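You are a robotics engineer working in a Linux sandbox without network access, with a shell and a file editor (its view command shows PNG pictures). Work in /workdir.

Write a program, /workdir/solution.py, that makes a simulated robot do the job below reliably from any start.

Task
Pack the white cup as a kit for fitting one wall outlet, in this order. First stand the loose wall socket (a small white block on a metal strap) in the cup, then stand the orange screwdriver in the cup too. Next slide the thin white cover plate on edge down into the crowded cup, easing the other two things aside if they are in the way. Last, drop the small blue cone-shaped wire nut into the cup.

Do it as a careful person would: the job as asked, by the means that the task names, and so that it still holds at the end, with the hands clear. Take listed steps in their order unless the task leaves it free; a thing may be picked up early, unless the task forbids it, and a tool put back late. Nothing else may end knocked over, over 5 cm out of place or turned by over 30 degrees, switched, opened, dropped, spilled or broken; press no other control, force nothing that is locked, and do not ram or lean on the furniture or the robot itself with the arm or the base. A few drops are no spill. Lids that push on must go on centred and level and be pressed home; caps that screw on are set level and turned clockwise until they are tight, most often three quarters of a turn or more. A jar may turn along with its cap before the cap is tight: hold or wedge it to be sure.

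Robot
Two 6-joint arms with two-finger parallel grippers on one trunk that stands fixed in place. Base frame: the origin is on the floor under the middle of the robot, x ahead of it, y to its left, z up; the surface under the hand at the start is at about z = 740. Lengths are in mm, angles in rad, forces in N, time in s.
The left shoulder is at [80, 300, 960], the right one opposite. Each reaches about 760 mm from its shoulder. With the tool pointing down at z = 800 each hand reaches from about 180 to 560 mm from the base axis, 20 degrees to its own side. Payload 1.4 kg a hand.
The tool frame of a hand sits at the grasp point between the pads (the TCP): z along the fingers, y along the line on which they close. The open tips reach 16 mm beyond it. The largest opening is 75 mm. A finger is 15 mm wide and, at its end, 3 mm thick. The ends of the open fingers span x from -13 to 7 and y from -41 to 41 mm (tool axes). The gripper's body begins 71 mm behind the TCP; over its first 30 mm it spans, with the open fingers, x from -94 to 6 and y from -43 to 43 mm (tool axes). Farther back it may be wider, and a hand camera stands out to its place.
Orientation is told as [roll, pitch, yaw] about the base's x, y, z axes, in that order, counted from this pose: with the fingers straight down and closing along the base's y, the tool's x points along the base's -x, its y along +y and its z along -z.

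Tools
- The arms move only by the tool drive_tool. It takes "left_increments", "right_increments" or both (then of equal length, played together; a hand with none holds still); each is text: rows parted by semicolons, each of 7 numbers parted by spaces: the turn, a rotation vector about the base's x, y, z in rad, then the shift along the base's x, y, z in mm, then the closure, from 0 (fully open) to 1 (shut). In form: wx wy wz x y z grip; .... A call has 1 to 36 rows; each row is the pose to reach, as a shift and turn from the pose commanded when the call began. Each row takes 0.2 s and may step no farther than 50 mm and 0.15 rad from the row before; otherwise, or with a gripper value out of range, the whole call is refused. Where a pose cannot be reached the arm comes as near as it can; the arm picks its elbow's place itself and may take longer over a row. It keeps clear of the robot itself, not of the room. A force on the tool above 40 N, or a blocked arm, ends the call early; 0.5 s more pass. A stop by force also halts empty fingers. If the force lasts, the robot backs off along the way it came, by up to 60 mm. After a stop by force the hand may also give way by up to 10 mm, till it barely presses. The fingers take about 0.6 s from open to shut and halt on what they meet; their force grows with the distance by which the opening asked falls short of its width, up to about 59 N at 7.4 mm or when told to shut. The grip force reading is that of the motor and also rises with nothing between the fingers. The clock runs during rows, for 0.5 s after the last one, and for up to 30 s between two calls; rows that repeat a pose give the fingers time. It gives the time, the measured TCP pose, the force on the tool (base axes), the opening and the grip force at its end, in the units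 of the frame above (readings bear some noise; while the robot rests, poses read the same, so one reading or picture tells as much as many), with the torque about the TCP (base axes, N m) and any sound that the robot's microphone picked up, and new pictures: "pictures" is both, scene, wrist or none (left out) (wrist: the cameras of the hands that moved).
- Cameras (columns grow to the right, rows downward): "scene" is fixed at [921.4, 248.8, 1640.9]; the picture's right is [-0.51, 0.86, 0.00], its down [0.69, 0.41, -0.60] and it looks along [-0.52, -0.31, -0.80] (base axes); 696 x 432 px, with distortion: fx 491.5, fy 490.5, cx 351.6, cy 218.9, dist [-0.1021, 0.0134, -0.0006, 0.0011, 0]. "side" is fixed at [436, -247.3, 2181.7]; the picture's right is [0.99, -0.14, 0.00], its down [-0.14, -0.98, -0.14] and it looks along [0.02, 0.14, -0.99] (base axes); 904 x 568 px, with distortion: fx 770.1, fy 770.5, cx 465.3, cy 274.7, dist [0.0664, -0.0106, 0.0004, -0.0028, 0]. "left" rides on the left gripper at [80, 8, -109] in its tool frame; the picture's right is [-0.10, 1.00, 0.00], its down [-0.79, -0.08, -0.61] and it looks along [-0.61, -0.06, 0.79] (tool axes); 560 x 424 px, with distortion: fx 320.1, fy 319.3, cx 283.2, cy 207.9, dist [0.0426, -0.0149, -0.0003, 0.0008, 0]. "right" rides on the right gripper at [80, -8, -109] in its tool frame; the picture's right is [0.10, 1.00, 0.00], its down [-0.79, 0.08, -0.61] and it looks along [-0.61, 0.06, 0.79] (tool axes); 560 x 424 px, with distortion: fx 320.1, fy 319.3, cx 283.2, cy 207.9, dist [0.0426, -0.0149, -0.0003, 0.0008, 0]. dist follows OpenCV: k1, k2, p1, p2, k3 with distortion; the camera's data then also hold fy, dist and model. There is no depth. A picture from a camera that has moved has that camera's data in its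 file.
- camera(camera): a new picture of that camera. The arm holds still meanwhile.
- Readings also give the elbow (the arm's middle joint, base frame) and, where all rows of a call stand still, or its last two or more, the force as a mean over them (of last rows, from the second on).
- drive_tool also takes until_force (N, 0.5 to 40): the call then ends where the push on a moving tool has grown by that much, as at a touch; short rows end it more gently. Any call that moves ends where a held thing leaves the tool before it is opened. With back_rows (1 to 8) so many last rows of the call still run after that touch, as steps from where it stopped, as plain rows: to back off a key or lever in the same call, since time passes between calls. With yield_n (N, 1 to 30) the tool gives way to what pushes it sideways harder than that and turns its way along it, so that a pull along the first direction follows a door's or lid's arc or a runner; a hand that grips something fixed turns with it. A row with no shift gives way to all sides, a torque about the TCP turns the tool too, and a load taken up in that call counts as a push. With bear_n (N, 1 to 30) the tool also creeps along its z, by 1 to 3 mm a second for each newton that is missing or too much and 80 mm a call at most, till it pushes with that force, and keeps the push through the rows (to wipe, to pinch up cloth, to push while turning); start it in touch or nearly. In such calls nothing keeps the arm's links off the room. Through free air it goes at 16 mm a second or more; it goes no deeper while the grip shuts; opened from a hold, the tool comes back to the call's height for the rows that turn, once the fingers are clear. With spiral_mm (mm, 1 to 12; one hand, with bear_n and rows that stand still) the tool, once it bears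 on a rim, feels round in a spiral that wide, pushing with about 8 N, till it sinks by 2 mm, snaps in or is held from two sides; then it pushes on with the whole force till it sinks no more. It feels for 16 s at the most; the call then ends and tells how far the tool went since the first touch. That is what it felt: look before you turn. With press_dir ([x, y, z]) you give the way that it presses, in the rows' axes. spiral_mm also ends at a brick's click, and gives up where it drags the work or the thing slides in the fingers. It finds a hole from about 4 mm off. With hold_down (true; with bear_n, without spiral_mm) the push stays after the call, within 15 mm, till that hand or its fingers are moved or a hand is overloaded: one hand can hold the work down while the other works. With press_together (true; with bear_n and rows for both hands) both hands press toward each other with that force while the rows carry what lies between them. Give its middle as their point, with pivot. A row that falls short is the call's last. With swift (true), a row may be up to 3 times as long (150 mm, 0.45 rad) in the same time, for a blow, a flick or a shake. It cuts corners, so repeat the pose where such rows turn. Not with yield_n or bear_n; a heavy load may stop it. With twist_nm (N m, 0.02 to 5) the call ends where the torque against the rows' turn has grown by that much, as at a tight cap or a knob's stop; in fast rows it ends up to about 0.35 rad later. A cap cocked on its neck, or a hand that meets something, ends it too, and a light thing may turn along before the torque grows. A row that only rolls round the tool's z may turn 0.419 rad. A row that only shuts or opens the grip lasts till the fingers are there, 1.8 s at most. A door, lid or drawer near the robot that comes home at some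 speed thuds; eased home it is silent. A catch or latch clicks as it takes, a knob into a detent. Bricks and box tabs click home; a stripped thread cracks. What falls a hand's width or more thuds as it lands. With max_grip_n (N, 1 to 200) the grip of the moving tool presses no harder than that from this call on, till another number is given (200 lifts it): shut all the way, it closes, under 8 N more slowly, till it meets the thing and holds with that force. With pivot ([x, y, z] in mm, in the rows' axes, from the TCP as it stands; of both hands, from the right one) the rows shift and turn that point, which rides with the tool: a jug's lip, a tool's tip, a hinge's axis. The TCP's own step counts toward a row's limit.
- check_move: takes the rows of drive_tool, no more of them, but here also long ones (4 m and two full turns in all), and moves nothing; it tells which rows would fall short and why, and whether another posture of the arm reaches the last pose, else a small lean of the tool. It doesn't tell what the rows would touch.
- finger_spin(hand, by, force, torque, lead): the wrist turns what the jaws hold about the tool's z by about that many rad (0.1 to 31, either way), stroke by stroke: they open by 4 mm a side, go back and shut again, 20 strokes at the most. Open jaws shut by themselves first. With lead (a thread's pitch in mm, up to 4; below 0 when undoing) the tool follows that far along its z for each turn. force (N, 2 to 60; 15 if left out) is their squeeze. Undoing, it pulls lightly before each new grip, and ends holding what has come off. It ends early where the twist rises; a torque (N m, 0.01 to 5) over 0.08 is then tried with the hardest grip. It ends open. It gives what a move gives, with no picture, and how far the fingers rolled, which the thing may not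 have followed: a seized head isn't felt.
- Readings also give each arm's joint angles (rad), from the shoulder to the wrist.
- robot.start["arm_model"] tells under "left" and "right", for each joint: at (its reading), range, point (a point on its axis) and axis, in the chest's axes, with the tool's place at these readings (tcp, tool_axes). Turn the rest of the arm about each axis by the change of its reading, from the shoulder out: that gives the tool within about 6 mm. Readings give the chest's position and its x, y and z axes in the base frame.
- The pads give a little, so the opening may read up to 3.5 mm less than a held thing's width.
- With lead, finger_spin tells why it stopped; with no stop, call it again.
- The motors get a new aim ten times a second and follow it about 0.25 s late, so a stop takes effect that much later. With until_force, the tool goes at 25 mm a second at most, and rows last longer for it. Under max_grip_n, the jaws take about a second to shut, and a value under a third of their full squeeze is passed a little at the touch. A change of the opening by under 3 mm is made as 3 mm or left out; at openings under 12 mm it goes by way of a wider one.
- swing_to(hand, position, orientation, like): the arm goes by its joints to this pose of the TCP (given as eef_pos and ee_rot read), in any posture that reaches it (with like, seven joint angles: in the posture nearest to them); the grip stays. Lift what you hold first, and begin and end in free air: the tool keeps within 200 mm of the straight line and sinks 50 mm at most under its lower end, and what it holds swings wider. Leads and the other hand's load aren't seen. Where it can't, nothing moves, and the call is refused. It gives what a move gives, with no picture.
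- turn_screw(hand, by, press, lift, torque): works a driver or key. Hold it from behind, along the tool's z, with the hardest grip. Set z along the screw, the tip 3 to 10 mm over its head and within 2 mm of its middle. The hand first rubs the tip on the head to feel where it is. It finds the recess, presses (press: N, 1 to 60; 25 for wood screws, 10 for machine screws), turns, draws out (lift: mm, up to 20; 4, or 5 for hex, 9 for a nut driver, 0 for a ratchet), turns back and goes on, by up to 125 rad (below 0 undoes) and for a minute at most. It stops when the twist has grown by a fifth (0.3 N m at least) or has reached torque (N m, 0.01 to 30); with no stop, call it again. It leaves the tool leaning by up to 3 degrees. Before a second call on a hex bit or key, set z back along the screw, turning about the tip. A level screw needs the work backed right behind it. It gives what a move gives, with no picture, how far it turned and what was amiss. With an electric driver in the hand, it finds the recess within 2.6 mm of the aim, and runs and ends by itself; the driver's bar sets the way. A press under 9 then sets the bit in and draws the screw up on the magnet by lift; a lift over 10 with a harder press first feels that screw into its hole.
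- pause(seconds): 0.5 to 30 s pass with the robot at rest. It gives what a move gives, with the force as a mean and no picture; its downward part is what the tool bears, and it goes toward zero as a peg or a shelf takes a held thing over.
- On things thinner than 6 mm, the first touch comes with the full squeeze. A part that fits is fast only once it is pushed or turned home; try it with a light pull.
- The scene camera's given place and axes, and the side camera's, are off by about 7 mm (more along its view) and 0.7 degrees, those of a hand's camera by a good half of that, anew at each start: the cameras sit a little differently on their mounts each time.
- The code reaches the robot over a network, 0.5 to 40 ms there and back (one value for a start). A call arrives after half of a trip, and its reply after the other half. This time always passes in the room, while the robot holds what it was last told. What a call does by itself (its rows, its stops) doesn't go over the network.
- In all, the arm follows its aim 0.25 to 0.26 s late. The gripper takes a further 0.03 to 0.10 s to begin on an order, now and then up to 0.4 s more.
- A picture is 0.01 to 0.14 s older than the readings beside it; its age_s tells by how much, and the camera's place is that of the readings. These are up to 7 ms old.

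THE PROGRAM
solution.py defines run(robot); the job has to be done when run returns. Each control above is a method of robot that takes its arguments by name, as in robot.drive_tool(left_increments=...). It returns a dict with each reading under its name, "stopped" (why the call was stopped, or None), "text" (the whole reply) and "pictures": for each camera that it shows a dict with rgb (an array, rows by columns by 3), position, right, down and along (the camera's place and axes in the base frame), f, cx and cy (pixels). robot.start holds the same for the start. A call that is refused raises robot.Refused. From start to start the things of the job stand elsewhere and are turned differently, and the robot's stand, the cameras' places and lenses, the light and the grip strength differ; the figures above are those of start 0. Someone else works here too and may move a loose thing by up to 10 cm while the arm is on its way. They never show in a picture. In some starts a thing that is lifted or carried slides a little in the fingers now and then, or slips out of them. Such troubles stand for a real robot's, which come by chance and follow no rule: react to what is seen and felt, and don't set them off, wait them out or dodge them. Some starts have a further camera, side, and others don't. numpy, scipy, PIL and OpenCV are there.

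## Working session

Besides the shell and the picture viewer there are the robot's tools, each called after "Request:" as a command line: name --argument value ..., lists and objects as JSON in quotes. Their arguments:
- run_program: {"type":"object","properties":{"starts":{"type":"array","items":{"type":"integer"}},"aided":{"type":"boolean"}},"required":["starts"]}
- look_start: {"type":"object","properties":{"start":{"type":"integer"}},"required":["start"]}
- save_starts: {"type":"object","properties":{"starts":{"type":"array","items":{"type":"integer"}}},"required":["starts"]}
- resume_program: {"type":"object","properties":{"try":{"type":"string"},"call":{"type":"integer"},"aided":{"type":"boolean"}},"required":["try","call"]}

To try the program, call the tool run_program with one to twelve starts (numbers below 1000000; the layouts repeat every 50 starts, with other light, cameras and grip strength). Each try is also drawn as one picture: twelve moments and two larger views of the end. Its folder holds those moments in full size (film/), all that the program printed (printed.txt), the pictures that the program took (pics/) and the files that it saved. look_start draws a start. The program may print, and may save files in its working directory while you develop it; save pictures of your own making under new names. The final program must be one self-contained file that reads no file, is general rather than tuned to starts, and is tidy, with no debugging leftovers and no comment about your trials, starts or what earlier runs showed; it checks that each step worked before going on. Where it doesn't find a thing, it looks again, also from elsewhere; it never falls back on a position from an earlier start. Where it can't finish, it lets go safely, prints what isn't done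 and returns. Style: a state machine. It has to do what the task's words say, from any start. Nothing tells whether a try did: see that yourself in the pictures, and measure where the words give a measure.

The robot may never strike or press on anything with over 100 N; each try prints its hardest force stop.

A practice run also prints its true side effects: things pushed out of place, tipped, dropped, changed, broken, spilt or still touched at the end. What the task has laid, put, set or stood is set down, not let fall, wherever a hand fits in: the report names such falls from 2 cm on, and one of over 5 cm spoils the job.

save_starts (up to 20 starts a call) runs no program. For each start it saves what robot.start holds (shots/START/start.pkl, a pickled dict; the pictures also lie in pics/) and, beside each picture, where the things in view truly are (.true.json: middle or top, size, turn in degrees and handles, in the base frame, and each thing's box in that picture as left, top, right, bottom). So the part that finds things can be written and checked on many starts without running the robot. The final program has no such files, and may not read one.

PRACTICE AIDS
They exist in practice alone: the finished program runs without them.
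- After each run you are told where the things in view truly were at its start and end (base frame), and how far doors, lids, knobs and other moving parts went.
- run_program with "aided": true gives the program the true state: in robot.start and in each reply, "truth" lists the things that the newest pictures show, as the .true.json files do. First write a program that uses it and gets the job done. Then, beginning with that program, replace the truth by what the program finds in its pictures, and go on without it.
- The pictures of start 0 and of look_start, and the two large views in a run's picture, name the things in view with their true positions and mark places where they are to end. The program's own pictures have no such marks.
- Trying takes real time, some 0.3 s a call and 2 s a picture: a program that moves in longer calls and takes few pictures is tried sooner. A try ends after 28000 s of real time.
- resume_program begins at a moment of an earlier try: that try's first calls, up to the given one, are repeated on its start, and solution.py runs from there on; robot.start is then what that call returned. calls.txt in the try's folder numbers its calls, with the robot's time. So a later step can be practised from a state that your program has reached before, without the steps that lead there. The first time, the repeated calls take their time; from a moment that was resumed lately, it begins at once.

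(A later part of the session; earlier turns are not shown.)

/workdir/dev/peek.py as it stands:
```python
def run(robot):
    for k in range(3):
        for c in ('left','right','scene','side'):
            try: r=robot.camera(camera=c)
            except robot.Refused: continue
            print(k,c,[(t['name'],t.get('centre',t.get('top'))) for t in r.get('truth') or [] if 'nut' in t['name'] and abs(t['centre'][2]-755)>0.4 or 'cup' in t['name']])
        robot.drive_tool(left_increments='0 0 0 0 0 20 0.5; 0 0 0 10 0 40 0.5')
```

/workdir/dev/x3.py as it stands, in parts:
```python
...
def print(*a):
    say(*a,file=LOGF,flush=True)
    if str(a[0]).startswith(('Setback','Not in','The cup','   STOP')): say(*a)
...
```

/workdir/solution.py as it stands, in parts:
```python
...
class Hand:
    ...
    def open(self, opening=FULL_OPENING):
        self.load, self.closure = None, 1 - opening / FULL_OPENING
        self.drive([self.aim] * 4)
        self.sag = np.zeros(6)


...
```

```bash
cd /workdir; sed -n 150,235p runs/057_start6183/calls.txt | cut -c1-200 | paste - - - ; ls runs/057_start6183/pics | tail -60 | paste - - - - - -; cat dev/src/07_job.py
```

```text
150 274.6 s drive_tool	151 275.3 s drive_tool	152 276.1 s drive_tool
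153 276.8 s drive_tool	154 277.6 s drive_tool	155 278.7 s drive_tool
156 279.5 s drive_tool	157 280.2 s drive_tool	158 281.0 s drive_tool
159 281.7 s drive_tool	160 283.1 s drive_tool	161 286.3 s drive_tool
162 287.0 s drive_tool	163 289.0 s drive_tool	164 291.0 s drive_tool
165 293.4 s drive_tool	166 294.1 s drive_tool	167 295.1 s drive_tool
168 296.4 s drive_tool	169 299.0 s drive_tool	170 301.9 s drive_tool
171 301.9 s camera	172 304.4 s drive_tool	173 304.4 s camera
174 307.3 s drive_tool	175 307.3 s camera	176 308.6 s drive_tool
177 308.6 s camera	178 309.9 s drive_tool	179 310.6 s drive_tool
180 311.4 s drive_tool	181 312.5 s drive_tool	182 316.1 s drive_tool
183 317.6 s drive_tool	184 320.0 s drive_tool	185 321.4 s drive_tool
186 322.1 s drive_tool	187 325.8 s drive_tool	188 325.8 s camera
189 329.9 s drive_tool	190 330.7 s drive_tool	191 331.5 s drive_tool
192 332.2 s drive_tool	193 333.0 s drive_tool	194 333.7 s drive_tool
195 335.1 s drive_tool	196 335.8 s drive_tool	197 336.6 s drive_tool
198 337.9 s drive_tool	199 339.5 s drive_tool	200 341.0 s drive_tool
201 345.4 s drive_tool	202 346.2 s swing_to	203 350.9 s drive_tool
204 350.9 s camera	205 356.0 s drive_tool	206 356.0 s camera
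207 356.2 s camera	208 361.7 s drive_tool	209 361.8 s camera
210 363.4 s drive_tool	211 363.4 s camera	212 368.0 s drive_tool
213 368.1 s camera	214 368.3 s camera	215 372.5 s drive_tool
216 372.6 s camera	217 377.2 s drive_tool	218 377.3 s camera
219 379.7 s drive_tool	220 379.8 s camera	221 383.6 s drive_tool
222 386.4 s drive_tool	223 386.4 s camera	224 388.9 s drive_tool
225 389.0 s camera	226 393.0 s drive_tool	227 393.0 s camera
228 393.3 s camera	229 397.5 s drive_tool	230 397.6 s camera
231 402.2 s drive_tool	232 402.2 s camera	233 404.7 s drive_tool
234 404.8 s camera	235 408.6 s drive_tool	
244_left.json	244_left.png	246_left.json	246_left.png	248_scene.json	248_scene.png
249_side.json	249_side.png	251_left.json	251_left.png	253_left.json	253_left.png
255_left.json	255_left.png	258_right.json	258_right.png	261_right.json	261_right.png
263_scene.json	263_scene.png	264_side.json	264_side.png	266_left.json	266_left.png
268_left.json	268_left.png	270_left.json	270_left.png	273_right.json	273_right.png
276_right.json	276_right.png	278_scene.json	278_scene.png	279_side.json	279_side.png
281_left.json	281_left.png	283_left.json	283_left.png	285_left.json	285_left.png
288_right.json	288_right.png	290_right.json	290_right.png	293_scene.json	293_scene.png
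294_side.json	294_side.png	296_left.json	296_left.png	298_left.json	298_left.png
300_left.json	300_left.png	303_right.json	303_right.png	305_right.json	305_right.png


# ----------------------------------------------------------------------------------------- job

ORDER = ('socket', 'screwdriver', 'plate', 'nut')
PATIENCE = 18           # how many setbacks the job may have
MAX_STEPS = 300

# Places of a thing's foot in the cup's axes, with y toward the side that the screwdriver's handle
# is to lean to, and the least and most lean toward x that a thing has on its way in.
HOVER = {'socket': (3, 0, 128), 'screwdriver': (-18, 0, 128), 'plate': (-24, 0, 128),
         'nut': (-12, -14, 145)}
LEANS = {'socket': (1, 4), 'screwdriver': (-1, 9), 'plate': (-4, 2)}
HANDLE_BEARING = 72 * DEG


class Job:
    """The state machine. Each state is a method that returns the next state."""

    def __init__(self, robot):
        self.robot, self.bench = robot, Bench()
        self.hands = {side: Hand(robot, side, self.bench) for side in SIDES}
        self.left, self.right = self.hands['left'], self.hands['right']
        self.todo = list(ORDER)
        self.setbacks = 0
        self.hints = {}             # where the fixed cameras last showed each thing, best first
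        self.near_edge = BENCH[1, 0]    # the table reaches at least this far toward the robot
        self.facing = 0.0           # the heading of the cup's x
        self.side = 1               # 1 if the cup's y is to the left, -1 if to the right
        self.packed = {}            # how the things stand in the cup, in its axes
        self.cup_is_fresh = False   # whether it was found anew since the load was taken
        self.pick = self.spot = None
        self.misses = 0             # how often in a row the fingers have closed amiss
        self.lost_at = np.zeros(3)  # where a hand on its way to a grasp last saw nothing

    def run(self):
        state = self.begin
        for _ in range(MAX_STEPS):
            try:
                state = state()
            except (Trouble, self.robot.Refused) as trouble:
                print('Setback:', trouble)
                self.setbacks += getattr(trouble, 'weight', 1)
                state = self.recover if self.setbacks <= PATIENCE else None
            if not state:
                break
        self.finish()

    @property
    def name(self):
        return self.todo[0]

    # --- getting about

    def blocks(self, but=None):
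        """The obstacles, leaving one thing out."""
        blocks = [CHEST, *SHOULDERS] + [thing_block(self.bench.forms[name], self.bench.pose(name))
                                        for name in self.bench.known if name != but]
        for name, pose in self.bench.clutter.items():
            blocks += [Block(pose, *part[:3], TABLE + part[3]) for part in CLUTTER[name].bulk]
        if 'screwdriver' in self.packed:
            neck, butt = self.cup_frame() @ self.packed['screwdriver'] @ [[-5, 0, 0], [-102, 0, 0]]
            blocks.append(Block(Pose((neck + butt) / 2, about_z(bearing(butt - neck))),
                                norm((butt - neck)[:2]) / 2, 0, 18, butt[2] + 8))
        return blocks

    def travel(self, hand, goal, blocks=()):
        hand.trail = []
        hand.follow(route(hand, goal, self.blocks() + list(blocks)))

    def rest(self, hand, blocks=()):
        if norm(hand.pose.p - resting_pose(hand.side).p) > 25:
            self.travel(hand, resting_pose(hand.side), blocks)

    def alone(self, hand):
        """Clear the other arm out of a hand's way."""
        self.rest(self.right if hand is self.left else self.left)
        return hand

    # --- finding things

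    def sightings(self, view, name, window=BENCH, expected=None):
        """What a picture shows of a thing, best first. After a setback it may have fallen over."""
        forms = FORMS[name] if self.setbacks and name == self.name else FORMS[name][:1]
        believed = self.bench.forms[name]
        found = [seen for form in forms
                 for seen in find(view, form, window, expected if form == believed else None)]
        return sorted(found, key=lambda seen: -seen.score - 0.05 * (seen.form == believed))

    def survey(self):
        """Look at the whole bench with the fixed cameras."""
        held = [hand.load.name for hand in self.hands.values() if hand.load]
        sightings = {name: [] for name in ['cup'] + self.todo if name not in held}
        for hand in self.hands.values():
            self.rest(hand)
        for camera in sorted(set(self.robot.start['pictures']) - set(SIDES)):
            picture = self.robot.camera(camera=camera)['pictures'][camera]
            view = View(picture, camera_pose(picture))
            for name, found in sightings.items():
                for seen in self.sightings(view, name):
                    seen.pose.p = view.on_level(view.project(seen.pose.p), SHAPES[seen.form].height)
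                    found.append(seen)
            for name in set(CLUTTER) - set(self.bench.clutter):
                self.note_clutter(view, name)
        for name, found in sightings.items():
            hints = self.hints[name] = []
            for seen in sorted(found, key=lambda seen: -seen.score):
                if (seen.score > SHAPES[seen.form].proof - 0.08
                        and all(norm(seen.pose.p - other.pose.p) > 60 for other in hints)):
                    hints.append(seen)
            if hints and (name not in self.bench.known
                          or norm(hints[0].pose.p - self.bench.pose(name).p) > 45):
                self.believe(name, hints[0])

    def believe(self, name, hint):
        self.bench.put(name, hint.pose, form=hint.form)

    def note_clutter(self, view, name):
        seen = find_clutter(view, name)
        if seen:
            self.bench.clutter[name] = seen.pose

    def sight(self, hand, name, radius, hidden=lambda view: view):
        """Find a thing in a hand's last picture, within a radius of where it is thought to be."""
        view, expected = hidden(hand.view()), self.bench.pose(name)
        if name != 'cup' and self.name != ORDER[0]:
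            view.blind(self.cup_frame() @ MOUTH)
        window = np.array([expected.p[:2] - radius, expected.p[:2] + radius])
        for seen in self.sightings(view, name, window, expected)[:2]:
            from_tool = hand.pose.inverse() @ seen.pose
            proof = SHAPES[seen.form].proof - 0.1 * (norm(seen.pose.p - expected.p) < 15)
            if seen.score > proof and self.bench.observe(name, seen, hand.side, hand.read):
                if name != 'cup':
                    self.near_edge = min(self.near_edge,
                                         footprint(seen.form, self.bench.pose(name))[:, 0].min())
                return hand.pose @ from_tool
        return None

    def look(self, hand, name, radius=140):
        """Take a picture and find a thing in it, and also whatever else it shows well."""
        hand.shoot()
        seen = self.sight(hand, name, radius)
        if seen:
            view = hand.view()
            for other in sorted(self.bench.known - {name}):
                if view.shows(self.extent(other)).mean() > 0.85:
                    self.sight(hand, other, 40)
            for other in CLUTTER:
                self.note_clutter(view, other)
        return seen is not None

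    def extent(self, name, border=0):
        """Points that a picture should show of a thing."""
        length, width, _ = SHAPES[name].half + border
        points = lattice((-length, 0, length), (-width, 0, width), (0,))
        if name == 'cup':
            points = np.vstack([CUP_RIM[40::4, :3], lattice((-30, 30), (-30, 30), (-60,))])
        return self.bench.pose(name) @ points

    def visit(self, hand, name):
        """Look for a thing where it is thought to be, from up to two places."""
        slopes = (30, 40, 50, 60) if name == 'cup' else (40, 50, 60, 72, 85)
        tried = []
        for pose in viewpoints(hand, self.extent(name, 35), self.blocks(), 225, slopes):
            if all(norm(pose.p - other.p) > 70 for other in tried):
                self.travel(hand, pose)
                if self.look(hand, name):
                    return True
                tried.append(pose)
            if len(tried) == 2:
                break
        return False

    def looker(self, name):
        far_right = self.bench.pose(name).p[1] < (0 if name == 'screwdriver' else -130)
        return self.alone(self.right if far_right and name != 'cup' else self.left)

    def sweep(self, name):
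        """Search the bench with the hands' cameras, part by part."""
        for x, y in ((440, 100), (440, 380), (600, 240), (440, -200), (560, -50)):
            hand = self.alone(self.left if y > 0 else self.right)
            part = lattice((-100, 0, 100), (-130, 0, 130), (0,)) + [x, y, TABLE]
            for pose in itertools.islice(viewpoints(hand, part, self.blocks(), 330, (45, 60)), 1):
                self.travel(hand, pose)
                hand.shoot()
                for seen in self.sightings(hand.view(), name)[:1]:
                    if seen.score > SHAPES[seen.form].proof - 0.08:
                        yield seen

    def seek(self, name):
        """Get a close sighting: where the thing was, where the fixed cameras hint, or anywhere."""
        if name in self.bench.known and self.visit(self.looker(name), name):
            return
        self.survey()
        for hint in itertools.chain(self.hints[name][:3], self.sweep(name)):
            self.believe(name, hint)
            if self.visit(self.looker(name), name):
                return
        self.bench.known.discard(name)
        raise Missing(f'the {name} was not found')

    def left_arm(self):
        """The room that the left arm takes up."""
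        tool = self.left.pose.p
        return Block(Pose((tool + shoulder('left')) / 2, about_z(outward('left', tool))),
                     norm((tool - shoulder('left'))[:2]) / 2, 0, 70, 1400)

    def take_post(self):
        """Bring the right hand's camera to where it sees the cup and what is over it, sidelong."""
        frame, arm = self.cup_frame(), self.left_arm()
        points = frame @ np.vstack([lattice((-40, 40), (-40, 40), (0, 106)),
                                    lattice((-15,), (-30, 30), (150, 190, 235))])
        self.right.closure = 0.0
        for pose in viewpoints(self.right, points, self.blocks() + [arm], 260, (15, 25),
                               self.facing + np.array([60, 65, 55, 50, 70, 45, 40, 80]) * DEG):
            self.travel(self.right, pose, [arm])
            return

    def cup_view(self, hand, cup):
        """A hand's last picture in the cup's axes, given where that picture shows the cup."""
        tool = self.cup_frame().inverse() @ (hand.pose - (cup.p - self.bench.pose('cup').p))
        return hand.shade(View(hand.picture, tool @ hand.mount), tool)

    def watch(self):
        """With the right hand's camera, find the cup, and how the left hand's load stands to it."""
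        left, right, load = self.left, self.right, self.left.load
        right.shoot()
        cup = self.sight(right, 'cup', 130, lambda view: left.shade(view, left.pose))
        if cup and load and load.name != 'nut':
            tool = self.cup_frame().inverse() @ left.pose
            view = left.shade(self.cup_view(right, cup), tool, load=False)
            seen = find_held(view, load.name, tool, load.pose)
            self.trace('watch', left, seen, tool)
            if seen.score > 0.22:
                load.pose = tool.inverse() @ seen.pose
        return cup is not None

    def trace(self, *args):
        pass

    # --- states: fetching

    def begin(self):
        self.survey()
        for name in self.bench.known - {'cup'}:
            self.near_edge = min(self.near_edge,
                                 footprint(name, self.bench.pose(name))[:, 0].min() + 20)
        return self.find_cup

    def find_cup(self):
        """Find the cup with the left hand, and let the right hand's camera learn where that is."""
        self.seek('cup')
        if self.name == ORDER[0]:
            self.facing = outward('left', self.bench.pose('cup').p)
            self.side = max((1, -1), key=self.room_for_handle)
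        self.take_post()
        self.watch()
        return self.inspect if self.name in self.packed else self.locate

    def follow_cup(self):
< truncated lines 300-392 >
...s lost in the hand's shadow, so its last sighting stands.
        """
        hand.settle(self.thing() @ self.pick.grasp + UP * height, 2.0, step=10)
        if self.pick.grip.roll:
            return self.thing()
        hand.shoot()
        seen = self.sighted(self.sight(hand, self.name, 20))
        if not self.as_planned(25, 20 * DEG):
            raise Trouble(f'the {self.name} has moved')
        thing = self.thing()
        if not seen or self.name == 'nut':
            return thing
        twists = [thing.twist_to(pose) for pose in ways_round(self.pick.grip.form, seen)]
        nearest = min(twists, key=lambda twist: norm(twist[3:]))
        return thing.twisted(nearest * [1, 1, 0.6, 0.4, 0.4, 1])

    def span_plate(self, hand, tool):
        """Get the fingers down beside the plate: one slides up to its edge, then the other sinks.

        If the first one sticks on the table, it is tried a little higher.
        """
        finger = max((1, -1), key=lambda finger: straddle_ease(
            hand, tool, finger, self.pick.grip, self.blocks(but='plate')))
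        across = finger * tool.R[:, 1]
        for height in (0, 2, 4):
            hand.settle(straddle(tool, finger, 6, 10), 2.0, step=5)
            hand.move(straddle(tool, finger, 6, height), step=3)
            for out in (-5, -8, -11):
                hand.move(straddle(tool, finger, out, height - 0.5), step=3)
                self.trace('at grasp', hand, straddle(tool, finger, 0, 0))
                if (hand.pose.p - straddle(tool, finger, -0.5, 0).p) @ across < 0:
                    hand.move(*(tool + across * out + UP * up for up in (1, -4)), step=3)
                    return
        hand.move(tool + LIFT)
        raise Trouble('the fingers did not get round the plate')

    def grasp(self):
        hand, name, grip = self.hands[self.pick.side], self.name, self.pick.grip
        thing = self.line_up(hand, 20 if name == 'plate' else 32)
        tool = thing @ self.pick.grasp - UP * (0, 1.5, 3, -1.5)[self.misses % 4]
        self.bench.loosen(name, 15.0)
        if name == 'plate':
            self.span_plate(hand, tool)
        else:
            hand.settle(tool + UP * 10, 1.2, step=8)
            hand.move(tool, step=4)
        self.trace('at grasp', hand, tool)
        hand.grip(grip.force)
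        self.trace('gripped', hand)
        self.misses = 0 if grip.holds(hand) else self.misses + 1
        if self.misses:
            hand.open(grip.opening)
            hand.move(tool + LIFT)
            raise Trouble(f'the fingers did not close on the {name} as they should')
        held = hand.pose.inverse() @ thing
        held.p[1] = 0
        hand.load = Load(name, held, hand.opening)
        self.bench.known.discard(name)
        hand.move(tool + UP * 25, tool + LIFT)
        if self.spot:
            return self.shift
        return self.carry if hand is self.left else self.hand_over

    def put_down(self, hand, spot, opening):
        name, tool = hand.load.name, spot @ hand.load.pose.inverse()
        self.travel(hand, tool + LIFT)
        hand.settle(tool + UP * 14, 2.0)
        hand.move(tool - UP * 3, step=4)
        hand.relax()
        self.trace('shifted', hand, tool)
        hand.open(opening)
        self.bench.put(name, spot, 8.0)
        clear = tool @ Pose([0, 0, -26])
        hand.move(clear, clear + UP * 36)

    def shift(self):
        """Put the thing down again, where and as the left hand can take it for packing."""
        self.put_down(self.hands[self.pick.side], self.spot, self.pick.grip.opening)
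        return self.locate if self.pick.grip.roll else self.choose

    def hand_over(self):
        """Pass the screwdriver from the right hand to the left, which takes it from behind."""
        left, right, grip = self.left, self.right, self.packing_grip()
        grasp = Pose(R=about_x(math.pi)) @ Pose([-62, 0, -4], grip.grasps[0].R)
        thing = meeting(right.load, grasp)
        self.travel(right, thing @ right.load.pose.inverse())
        thing = right.pose @ right.load.pose
        left.closure = 0.0
        self.travel(left, thing @ grasp @ Pose([30, 0, -70]),
                    [Block(Pose(thing.p - [0, 100, 0]), 110, 100, 15, 1200)])
        for stand_off, aside in (([30, 0, -70], 16), ([8, 0, -36], 6)):
            left.settle(thing @ grasp @ Pose(stand_off), 3.0)
            left.shoot()
            guess = left.pose.inverse() @ thing
            seen = find_in_fingers(left.own_view(), 'screwdriver', guess, aside)
            self.trace('meet', left, seen, left.pose.inverse() @ thing)
            if seen.score > 0.3:
                thing = left.pose @ seen.pose
        left.settle(thing @ grasp, 1.5, step=8)
        left.grip(grip.force)
        self.trace('gripped', left)
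        if not grip.holds(left):
            left.open()
            left.move(left.pose @ BACK)
            raise Trouble('the left hand missed the screwdriver')
        left.load = Load('screwdriver', grasp.inverse() @ Pose(R=about_x(math.pi)), left.opening)
        right.open(60)
        right.move(right.pose @ BACK)
        self.rest(right, [Block(Pose(thing.p + [0, 100, 0]), 110, 100, 15, 1200)])
        return self.carry

    # --- states: packing

    def cup_frame(self):
        return Pose([*self.bench.pose('cup').p[:2], FLOOR], about_z(self.facing))

    def standing(self, foot, lean=(0, 0)):
        """The left tool's pose that stands its load on a place in the cup, leaning by degrees."""
        load, frame = self.left.load, self.cup_frame()
        foot = np.array(foot) * [1, self.side, 1]

        def tool(extra):
            if load.name == 'nut':
                axes = tool_axes(self.facing, (62 - extra) * DEG)
                return Pose(frame @ foot - axes @ load.pose.p, axes)
            return (frame @ stood(load.name, foot, (lean[0] + extra, lean[1] * self.side))
                    @ load.pose.inverse())

        return max((tool(extra) for extra in sorted(range(-10, 11), key=abs)),
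                   key=lambda pose: min(self.left.margin(pose), 0.02))

    def carry(self):
        """Bring the load over the cup, coming from the side that is free."""
        hand, place = self.alone(self.left), np.array(HOVER[self.name])
        self.travel(hand, self.standing(place + [-30, 0, 22]))
        hand.settle(self.standing(place + [0, 0, 6]), 3.0, step=10)
        return self.align

    def align(self):
        """Check from the side that the load is over the cup, and put that right."""
        cup = self.bench.pose('cup').p
        self.bench.loosen('cup', 4.0)
        self.take_post()
        if not self.watch() and not self.cup_is_fresh:
            return self.follow_cup
        if norm(self.bench.pose('cup').p - cup) > 15:
            return self.carry
        self.rest(self.right, [self.left_arm()])
        self.left.settle(self.standing(HOVER[self.name]), 1.2)
        self.trace('hover', self.left)
        return {'socket': self.stand_socket, 'screwdriver': self.stand_screwdriver,
                'plate': self.slide_plate, 'nut': self.drop_nut}[self.name]

    def foot(self):
        """Where in the cup the foot of the left hand's load is."""
        load = self.left.load
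        place = self.cup_frame().inverse() @ (self.left.pose @ load.pose @ FOOT[load.name])
        return place * [1, self.side, 1]

    def lower(self, *stages, step=4, slack=12):
        """Move the load through stages (foot, lean), and tell whether it came down so far.

        If it stays just a little too high, the joints may have stuck, and it is led on once more.
        """
        poses, limit = [self.standing(*stage) for stage in stages], max(stages[-1][0][2], 0) + slack
        self.left.move(*poses, step=step)
        if -2 < self.foot()[2] - limit < 7:
            self.left.lead(poses[-1])
        self.trace('h%d' % stages[-1][0][2], self.left)
        return self.foot()[2] < limit

    def let_go(self, opening, *way_out):
        """Open the left hand, and leave by shifts given as (back along the fingers, up)."""
        hand, load = self.left, self.left.load
        self.trace('down', hand)
        hand.loosen_grip()
        self.packed[load.name] = self.cup_frame().inverse() @ hand.pose @ load.pose
        hand.open(opening)
        pose = hand.pose
        hand.move(*(pose @ Pose([0, 0, -back]) + UP * up for back, up in way_out), step=10)
        return self.inspect

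    def stand_socket(self):
        """Stand the socket nearly upright against the far wall, for its foot slides if it leans."""
        slant = math.degrees(math.acos(self.left.load.pose.R[2, 0]))
        lean = min(max(3, slant - 68), 8)
        wall = 17 - 1.5 * lean
        self.left.move(self.standing((3, -1, 80), (1, 0)), step=10)
        self.left.settle(self.standing((wall - 4, -2, 16), (lean, 0)), 1.5, step=10)
        self.trace('h16', self.left)
        if not self.lower(*(((wall + 2, -2, z), (lean, 0)) for z in (9, -3)), step=3):
            raise Blocked('the socket did not reach the floor of the cup')
        return self.let_go(30, (10, 22), (60, 50))

    def stand_screwdriver(self):
        """Stand the screwdriver across the cup, before the socket, with its neck on the rim."""
        way = heading(HANDLE_BEARING)
        self.left.move(self.standing((-14, 0, 50)), step=12)
        self.left.settle(self.standing(-24 * way + UP * 14, 24 * way), 2.0, step=8)
        self.trace('h14', self.left)
        if not self.lower((-29 * way + UP * 7, 27 * way), (-30 * way - UP * 1, 27.5 * way), step=3):
            raise Blocked('the screwdriver did not reach the floor of the cup')
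        self.left.relax()
        return self.let_go(FULL_OPENING, (40, 0), (80, 10))

    def slide_plate(self):
        """Put the plate in corner first, and slide it down till the fingers are on the rim."""
        self.left.settle(self.standing((-22, 3, 119), (0, -10)), 1.2)
        self.left.settle(self.standing((-9, 3, 119), (0, -10)), 1.2, step=5)
        self.trace('h119', self.left)
        for stages in ((((-9, 3, 103), (0, -10)),),
                       (((-9, -3, 103), (0, -10)), ((-9, -3, 93), (0, -9)), ((-9, 0, 75), (0, 0))),
                       (((-8, 0, 48), (-1, 0)),), (((-6, 0, 25), (-2, 0)),)):
            if not self.lower(*stages, slack=8):
                return self.ease_aside
        if not self.lower(((-4, 0, 14), (-2, 0)), ((-4, 0, 3), (-2, 0)), step=3, slack=13):
            return self.ease_aside
        self.left.relax()
        return self.let_go(FULL_OPENING, (20, 4), (70, 25))

    def ease_aside(self):
        """Ease what stops the plate toward the far wall, and draw the plate out to try again."""
        foot = self.foot() * [1, 0, 1]
        shifts = [0, 0, 4], [8, 0, 8], [0, 0, 12]
        self.left.move(*(self.standing(foot + shift) for shift in shifts), step=3)
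        raise Blocked('something was in the way of the plate')

    def drop_nut(self):
        """Drop the nut before the plate, or behind it if the plate leans on the near rim."""
        top = self.packed['plate'] @ [-57, 0, 0]
        place = (-25, -4, 123) if top[0] > -11 else (2, -21, 123)
        self.left.settle(self.standing(place), 1.5, step=8)
        return self.let_go(34, (15, 15), (70, 30))

    def inspect(self):
        """Make sure that the cup still stands, and that the thing is in it and not beside it."""
        hand, name = self.left, self.name
        hand.closure = 0.0
        self.bench.loosen('cup', 10.0)
        if not self.visit(self.alone(hand), 'cup'):
            self.seek('cup')
        view = self.cup_view(hand, self.sight(hand, 'cup', 20) or self.bench.pose('cup'))
        seen = find_in_cup(view, name) if name != 'nut' else None
        self.trace('inspect', hand, seen)
        if seen and seen.score > 0.3:
            self.packed[name] = seen.pose
        elif self.lies_by_cup(name) or name not in self.packed:
            self.packed.pop(name, None)
            return self.locate
        self.bench.known.discard(name)
        self.todo.pop(0)
        return self.locate if self.todo else None

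    def lies_by_cup(self, name):
        self.survey()
        for hint in self.hints[name][:2]:
            if norm((hint.pose.p - self.cup_frame().p)[:2]) < 250:
                self.believe(name, hint)
                if self.visit(self.looker(name), name):
                    return True
        return False

    # --- states: setbacks

    def free(self, hand):
        """Take a hand out from among the things: with a load the way it came, else backward."""
        if hand.closure == 1 and not hand.load:
            hand.open(min(FULL_OPENING, hand.opening + 12))
        backward = [hand.pose @ Pose([0, 0, -back]) + UP * back / 4 for back in (30, 60, 90)]
        way = []
        for pose in [hand.pose] + (hand.trail[::-1] if hand.load else backward):
            way.append(pose)
            if hand_gap(self.blocks(), pose, hand.opening, hand.load) > 12:
                break
        if way[1:]:
            hand.move(*way[1:], step=8)

    def fold(self, hand):
        """Bring an arm to rest, and put its aim right if that has gone astray."""
        for step in (self.free, self.rest):
            with contextlib.suppress(Unreachable):
                step(hand)
        if hand.astray:
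            hand.swing(resting_pose(hand.side))

    def recover(self):
        """Get the hands clear, and take the step up again from what they hold."""
        left, right = self.left, self.right
        lost_at_cup = (self.name in self.bench.known and 'cup' in self.bench.known and norm(
            (self.bench.pose(self.name).p - self.cup_frame().p)[:2]) < 60)
        if left.load and right.load:
            right.open()
        if norm(left.pose.p - right.pose.p) < 130:
            empty = right if left.load else left
            empty.open()
            empty.move(empty.pose @ BACK)
        self.fold(right)
        self.fold(left)
        if left.load or right.load:
            self.bench.loosen('cup', 10.0)
            return self.shift if self.spot else self.carry if left.load else self.hand_over
        if 'cup' not in self.bench.known:
            return self.find_cup
        return self.inspect if lost_at_cup or self.name in self.packed else self.locate

    def finish(self):
        """Put down what is still held, fold the arms away, and tell what is not done."""
        for hand in self.hands.values():
            try:
                if self.todo:
                    self.fold(hand)
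                spot = hand.load and plan_put_down(hand, self.blocks(), self.near_edge)
                if spot:
                    self.put_down(hand, spot, min(FULL_OPENING, hand.load.width + 24))
                self.rest(hand)
            except (Trouble, self.robot.Refused) as trouble:
                print('Setback:', trouble)
        print('Not seen to be packed: ' + ', '.join(self.todo) if self.todo
              else 'The cup is packed.')


def run(robot):
    Job(robot).run()
```

View /workdir/runs/057_start6183/film.png

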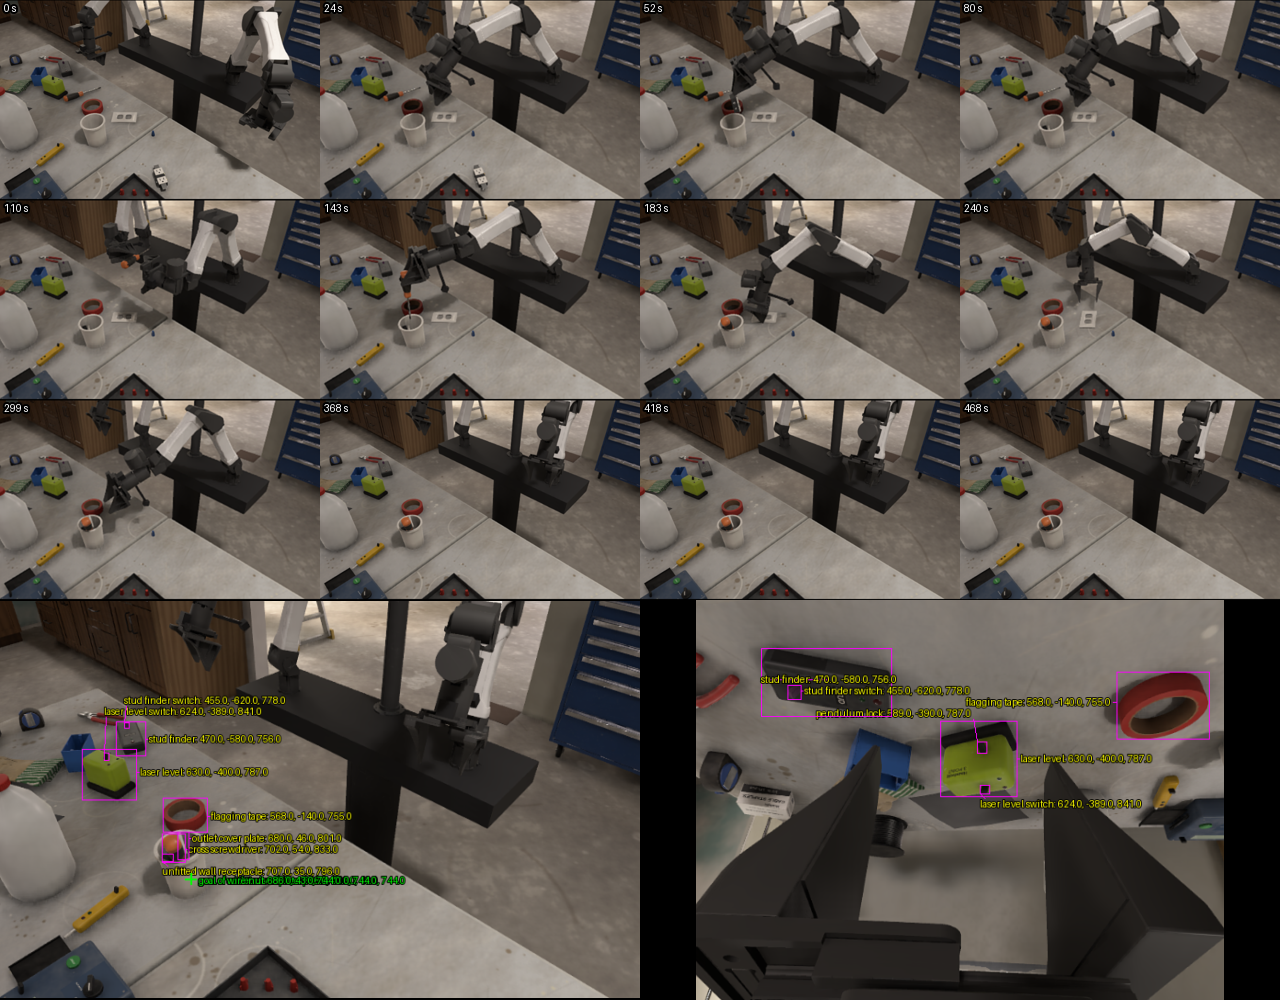

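```bash
cd /workdir; cp dev/peek.py solution.py; ls runs/057_start6183/pics | grep png | awk -F_ '$1>=175 && $1<=225' | paste - - - - - - -; sed -n 175,202p runs/057_start6101/calls.txt | paste - - - -; sed -n 195,220p runs/057_start6307/calls.txt | paste - - - -
```

```text
175_right.png	203_left.png	205_left.png	207_left.png	209_left.png	221_right.png	
175 296.3 s drive_tool	176 297.0 s drive_tool	177 297.9 s drive_tool	178 298.6 s drive_tool
179 299.9 s drive_tool	180 303.4 s drive_tool	181 304.9 s drive_tool	182 307.8 s drive_tool
183 309.1 s drive_tool	184 310.2 s drive_tool	185 314.7 s drive_tool	186 314.7 s camera
187 319.1 s drive_tool	188 319.8 s drive_tool	189 320.7 s drive_tool	190 321.4 s drive_tool
191 322.9 s drive_tool	192 324.2 s drive_tool	193 326.0 s drive_tool	194 327.1 s drive_tool
195 328.0 s drive_tool	196 329.5 s drive_tool	197 332.1 s drive_tool	198 334.3 s drive_tool
199 334.3 s camera	200 338.4 s drive_tool	201 338.4 s camera	202 338.6 s camera
195 371.8 s drive_tool	196 372.5 s drive_tool	197 373.2 s drive_tool	198 374.1 s drive_tool
199 375.2 s drive_tool	200 378.7 s drive_tool	201 380.3 s drive_tool	202 383.4 s drive_tool
203 384.8 s drive_tool	204 388.8 s drive_tool	205 388.8 s camera	206 392.9 s drive_tool
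207 393.7 s drive_tool	208 394.4 s drive_tool	209 395.7 s drive_tool	210 396.4 s drive_tool
211 397.2 s drive_tool	212 398.0 s drive_tool	213 398.9 s drive_tool	214 400.2 s drive_tool
215 402.7 s drive_tool	216 405.0 s drive_tool	217 405.0 s camera	218 409.4 s drive_tool
219 409.4 s camera	220 409.6 s camera		
```

Request:
resume_program --try "057_start6183" --call 200 --aided true

```text
start 6183: the program ran to its end; ended at 344 s after 15 calls; force stops 0; side effects: none; picture: runs/058_start6183/film.png
truly, at the start (base frame, mm): unfitted wall receptacle middle [628.0, 365.0, 752.0], turned 151.0 degrees; cross screwdriver middle [532.0, -282.0, 755.0], turned 170.0 degrees; outlet cover plate middle [500.0, 16.0, 743.0], turned 43.0 degrees; wire nut middle [489.0, 192.0, 752.0], turned 41.0 degrees; pendulum lock middle [589.0, -390.0, 787.0], turned to -0.0 degrees (shut 0.0, open 44.0); laser level switch middle [624.0, -389.0, 841.0], turned to -0.0 degrees (shut 0.0, open 44.0); flagging tape middle [568.0, -140.0, 755.0], turned -90.0 degrees; laser level middle [630.0, -400.0, 787.0], turned -75.0 degrees; stud finder middle [470.0, -580.0, 756.0], turned 70.0 degrees; stud finder switch middle [455.0, -620.0, 778.0], turned to -0.0 degrees (shut 0.0, open 44.0); electrical box middle [630.0, -580.0, 775.0], turned -40.0 degrees; nine-volt battery middle [700.0, 550.0, 748.0], turned -77.0 degrees; wire nut middle [704.0, 469.0, 755.0], turned -180.0 degrees; battery cover middle [716.0, 660.0, 778.0], turned to -0.0 degrees (shut 0.0, open 110.0)
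truly, at the end (base frame, mm): unfitted wall receptacle middle [707.0, 35.0, 796.0], turned -113.0 degrees; cross screwdriver middle [702.0, 54.0, 833.0], turned -114.0 degrees; outlet cover plate middle [680.0, 46.0, 801.0], turned -112.0 degrees; brush cup middle [686.0, 43.0, 795.0], turned -102.0 degrees; voltage pen switch middle [809.0, -27.0, 767.0], turned to -0.0 degrees (shut 0.0, open 44.0); voltage pen middle [863.0, -18.0, 751.0], turned 10.0 degrees; flagging tape middle [568.0, -140.0, 755.0], turned -90.0 degrees; pendulum lock middle [589.0, -390.0, 787.0], turned to -0.0 degrees (shut 0.0, open 44.0); water jug cap middle [900.0, -200.0, 993.0], turned -60.0 degrees; laser level switch middle [624.0, -389.0, 841.0], turned to -0.0 degrees (shut 0.0, open 44.0); stud finder middle [470.0, -580.0, 756.0], turned 70.0 degrees; stud finder switch middle [455.0, -620.0, 778.0], turned to -0.0 degrees (shut 0.0, open 44.0); print button middle [950.0, 95.0, 792.0], slid to -0.0 (shut 0.0, open 3.0); wire nut middle [760.0, 311.0, 755.0], turned -171.0 degrees; label dial middle [950.0, 168.0, 800.0], turned to 0.0 degrees (shut 0.0, open 120.0); wire nut middle [732.0, 342.0, 755.0], turned -87.0 degrees
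truly, parts that move: pendulum lock turns from 0 (shut) to 44 (open) degrees: -0 at the start, -0 to -0 on the way, -0 at the end; laser level switch turns from 0 (shut) to 44 (open) degrees: -0 at the start, -0 to -0 on the way, -0 at the end; stud finder switch turns from 0 (shut) to 44 (open) degrees: -0 at the start, -0 to -0 on the way, -0 at the end; battery cover turns from 0 (shut) to 110 (open) degrees: -0 at the start, -0 to -0 on the way, -0 at the end; voltage pen switch turns from 0 (shut) to 44 (open) degrees: -0 at the start, -0 to -0 on the way, -0 at the end; print button slides from 0 (shut) to 3 (open) mm: -0 at the start, -0 to -0 on the way, -0 at the end; label dial turns from 0 (shut) to 120 (open) degrees: 0 at the start, 0 to 0 on the way, 0 at the end
0 left [('wash cup', [686.0, 43.0, 744.0]), ('wire nut', [666.0, 53.0, 750.0]), ('brush cup', [686.0, 43.0, 795.0])]
0 right [('wash cup', [686.0, 43.0, 744.0]), ('wire nut', [666.0, 53.0, 750.0]), ('brush cup', [686.0, 43.0, 795.0])]
0 scene [('wash cup', [686.0, 43.0, 744.0]), ('wire nut', [666.0, 53.0, 750.0]), ('brush cup', [686.0, 43.0, 795.0])]
0 side [('brush cup', [686.0, 43.0, 795.0])]
1 left [('brush cup', [686.0, 43.0, 795.0])]
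1 right [('brush cup', [686.0, 43.0, 795.0])]
1 scene [('brush cup', [686.0, 43.0, 795.0])]
1 side [('brush cup', [686.0, 43.0, 795.0])]
2 left [('brush cup', [686.0, 43.0, 795.0])]
2 right [('brush cup', [686.0, 43.0, 795.0])]
2 scene [('brush cup', [686.0, 43.0, 795.0])]
2 side [('brush cup', [686.0, 43.0, 795.0])]
```

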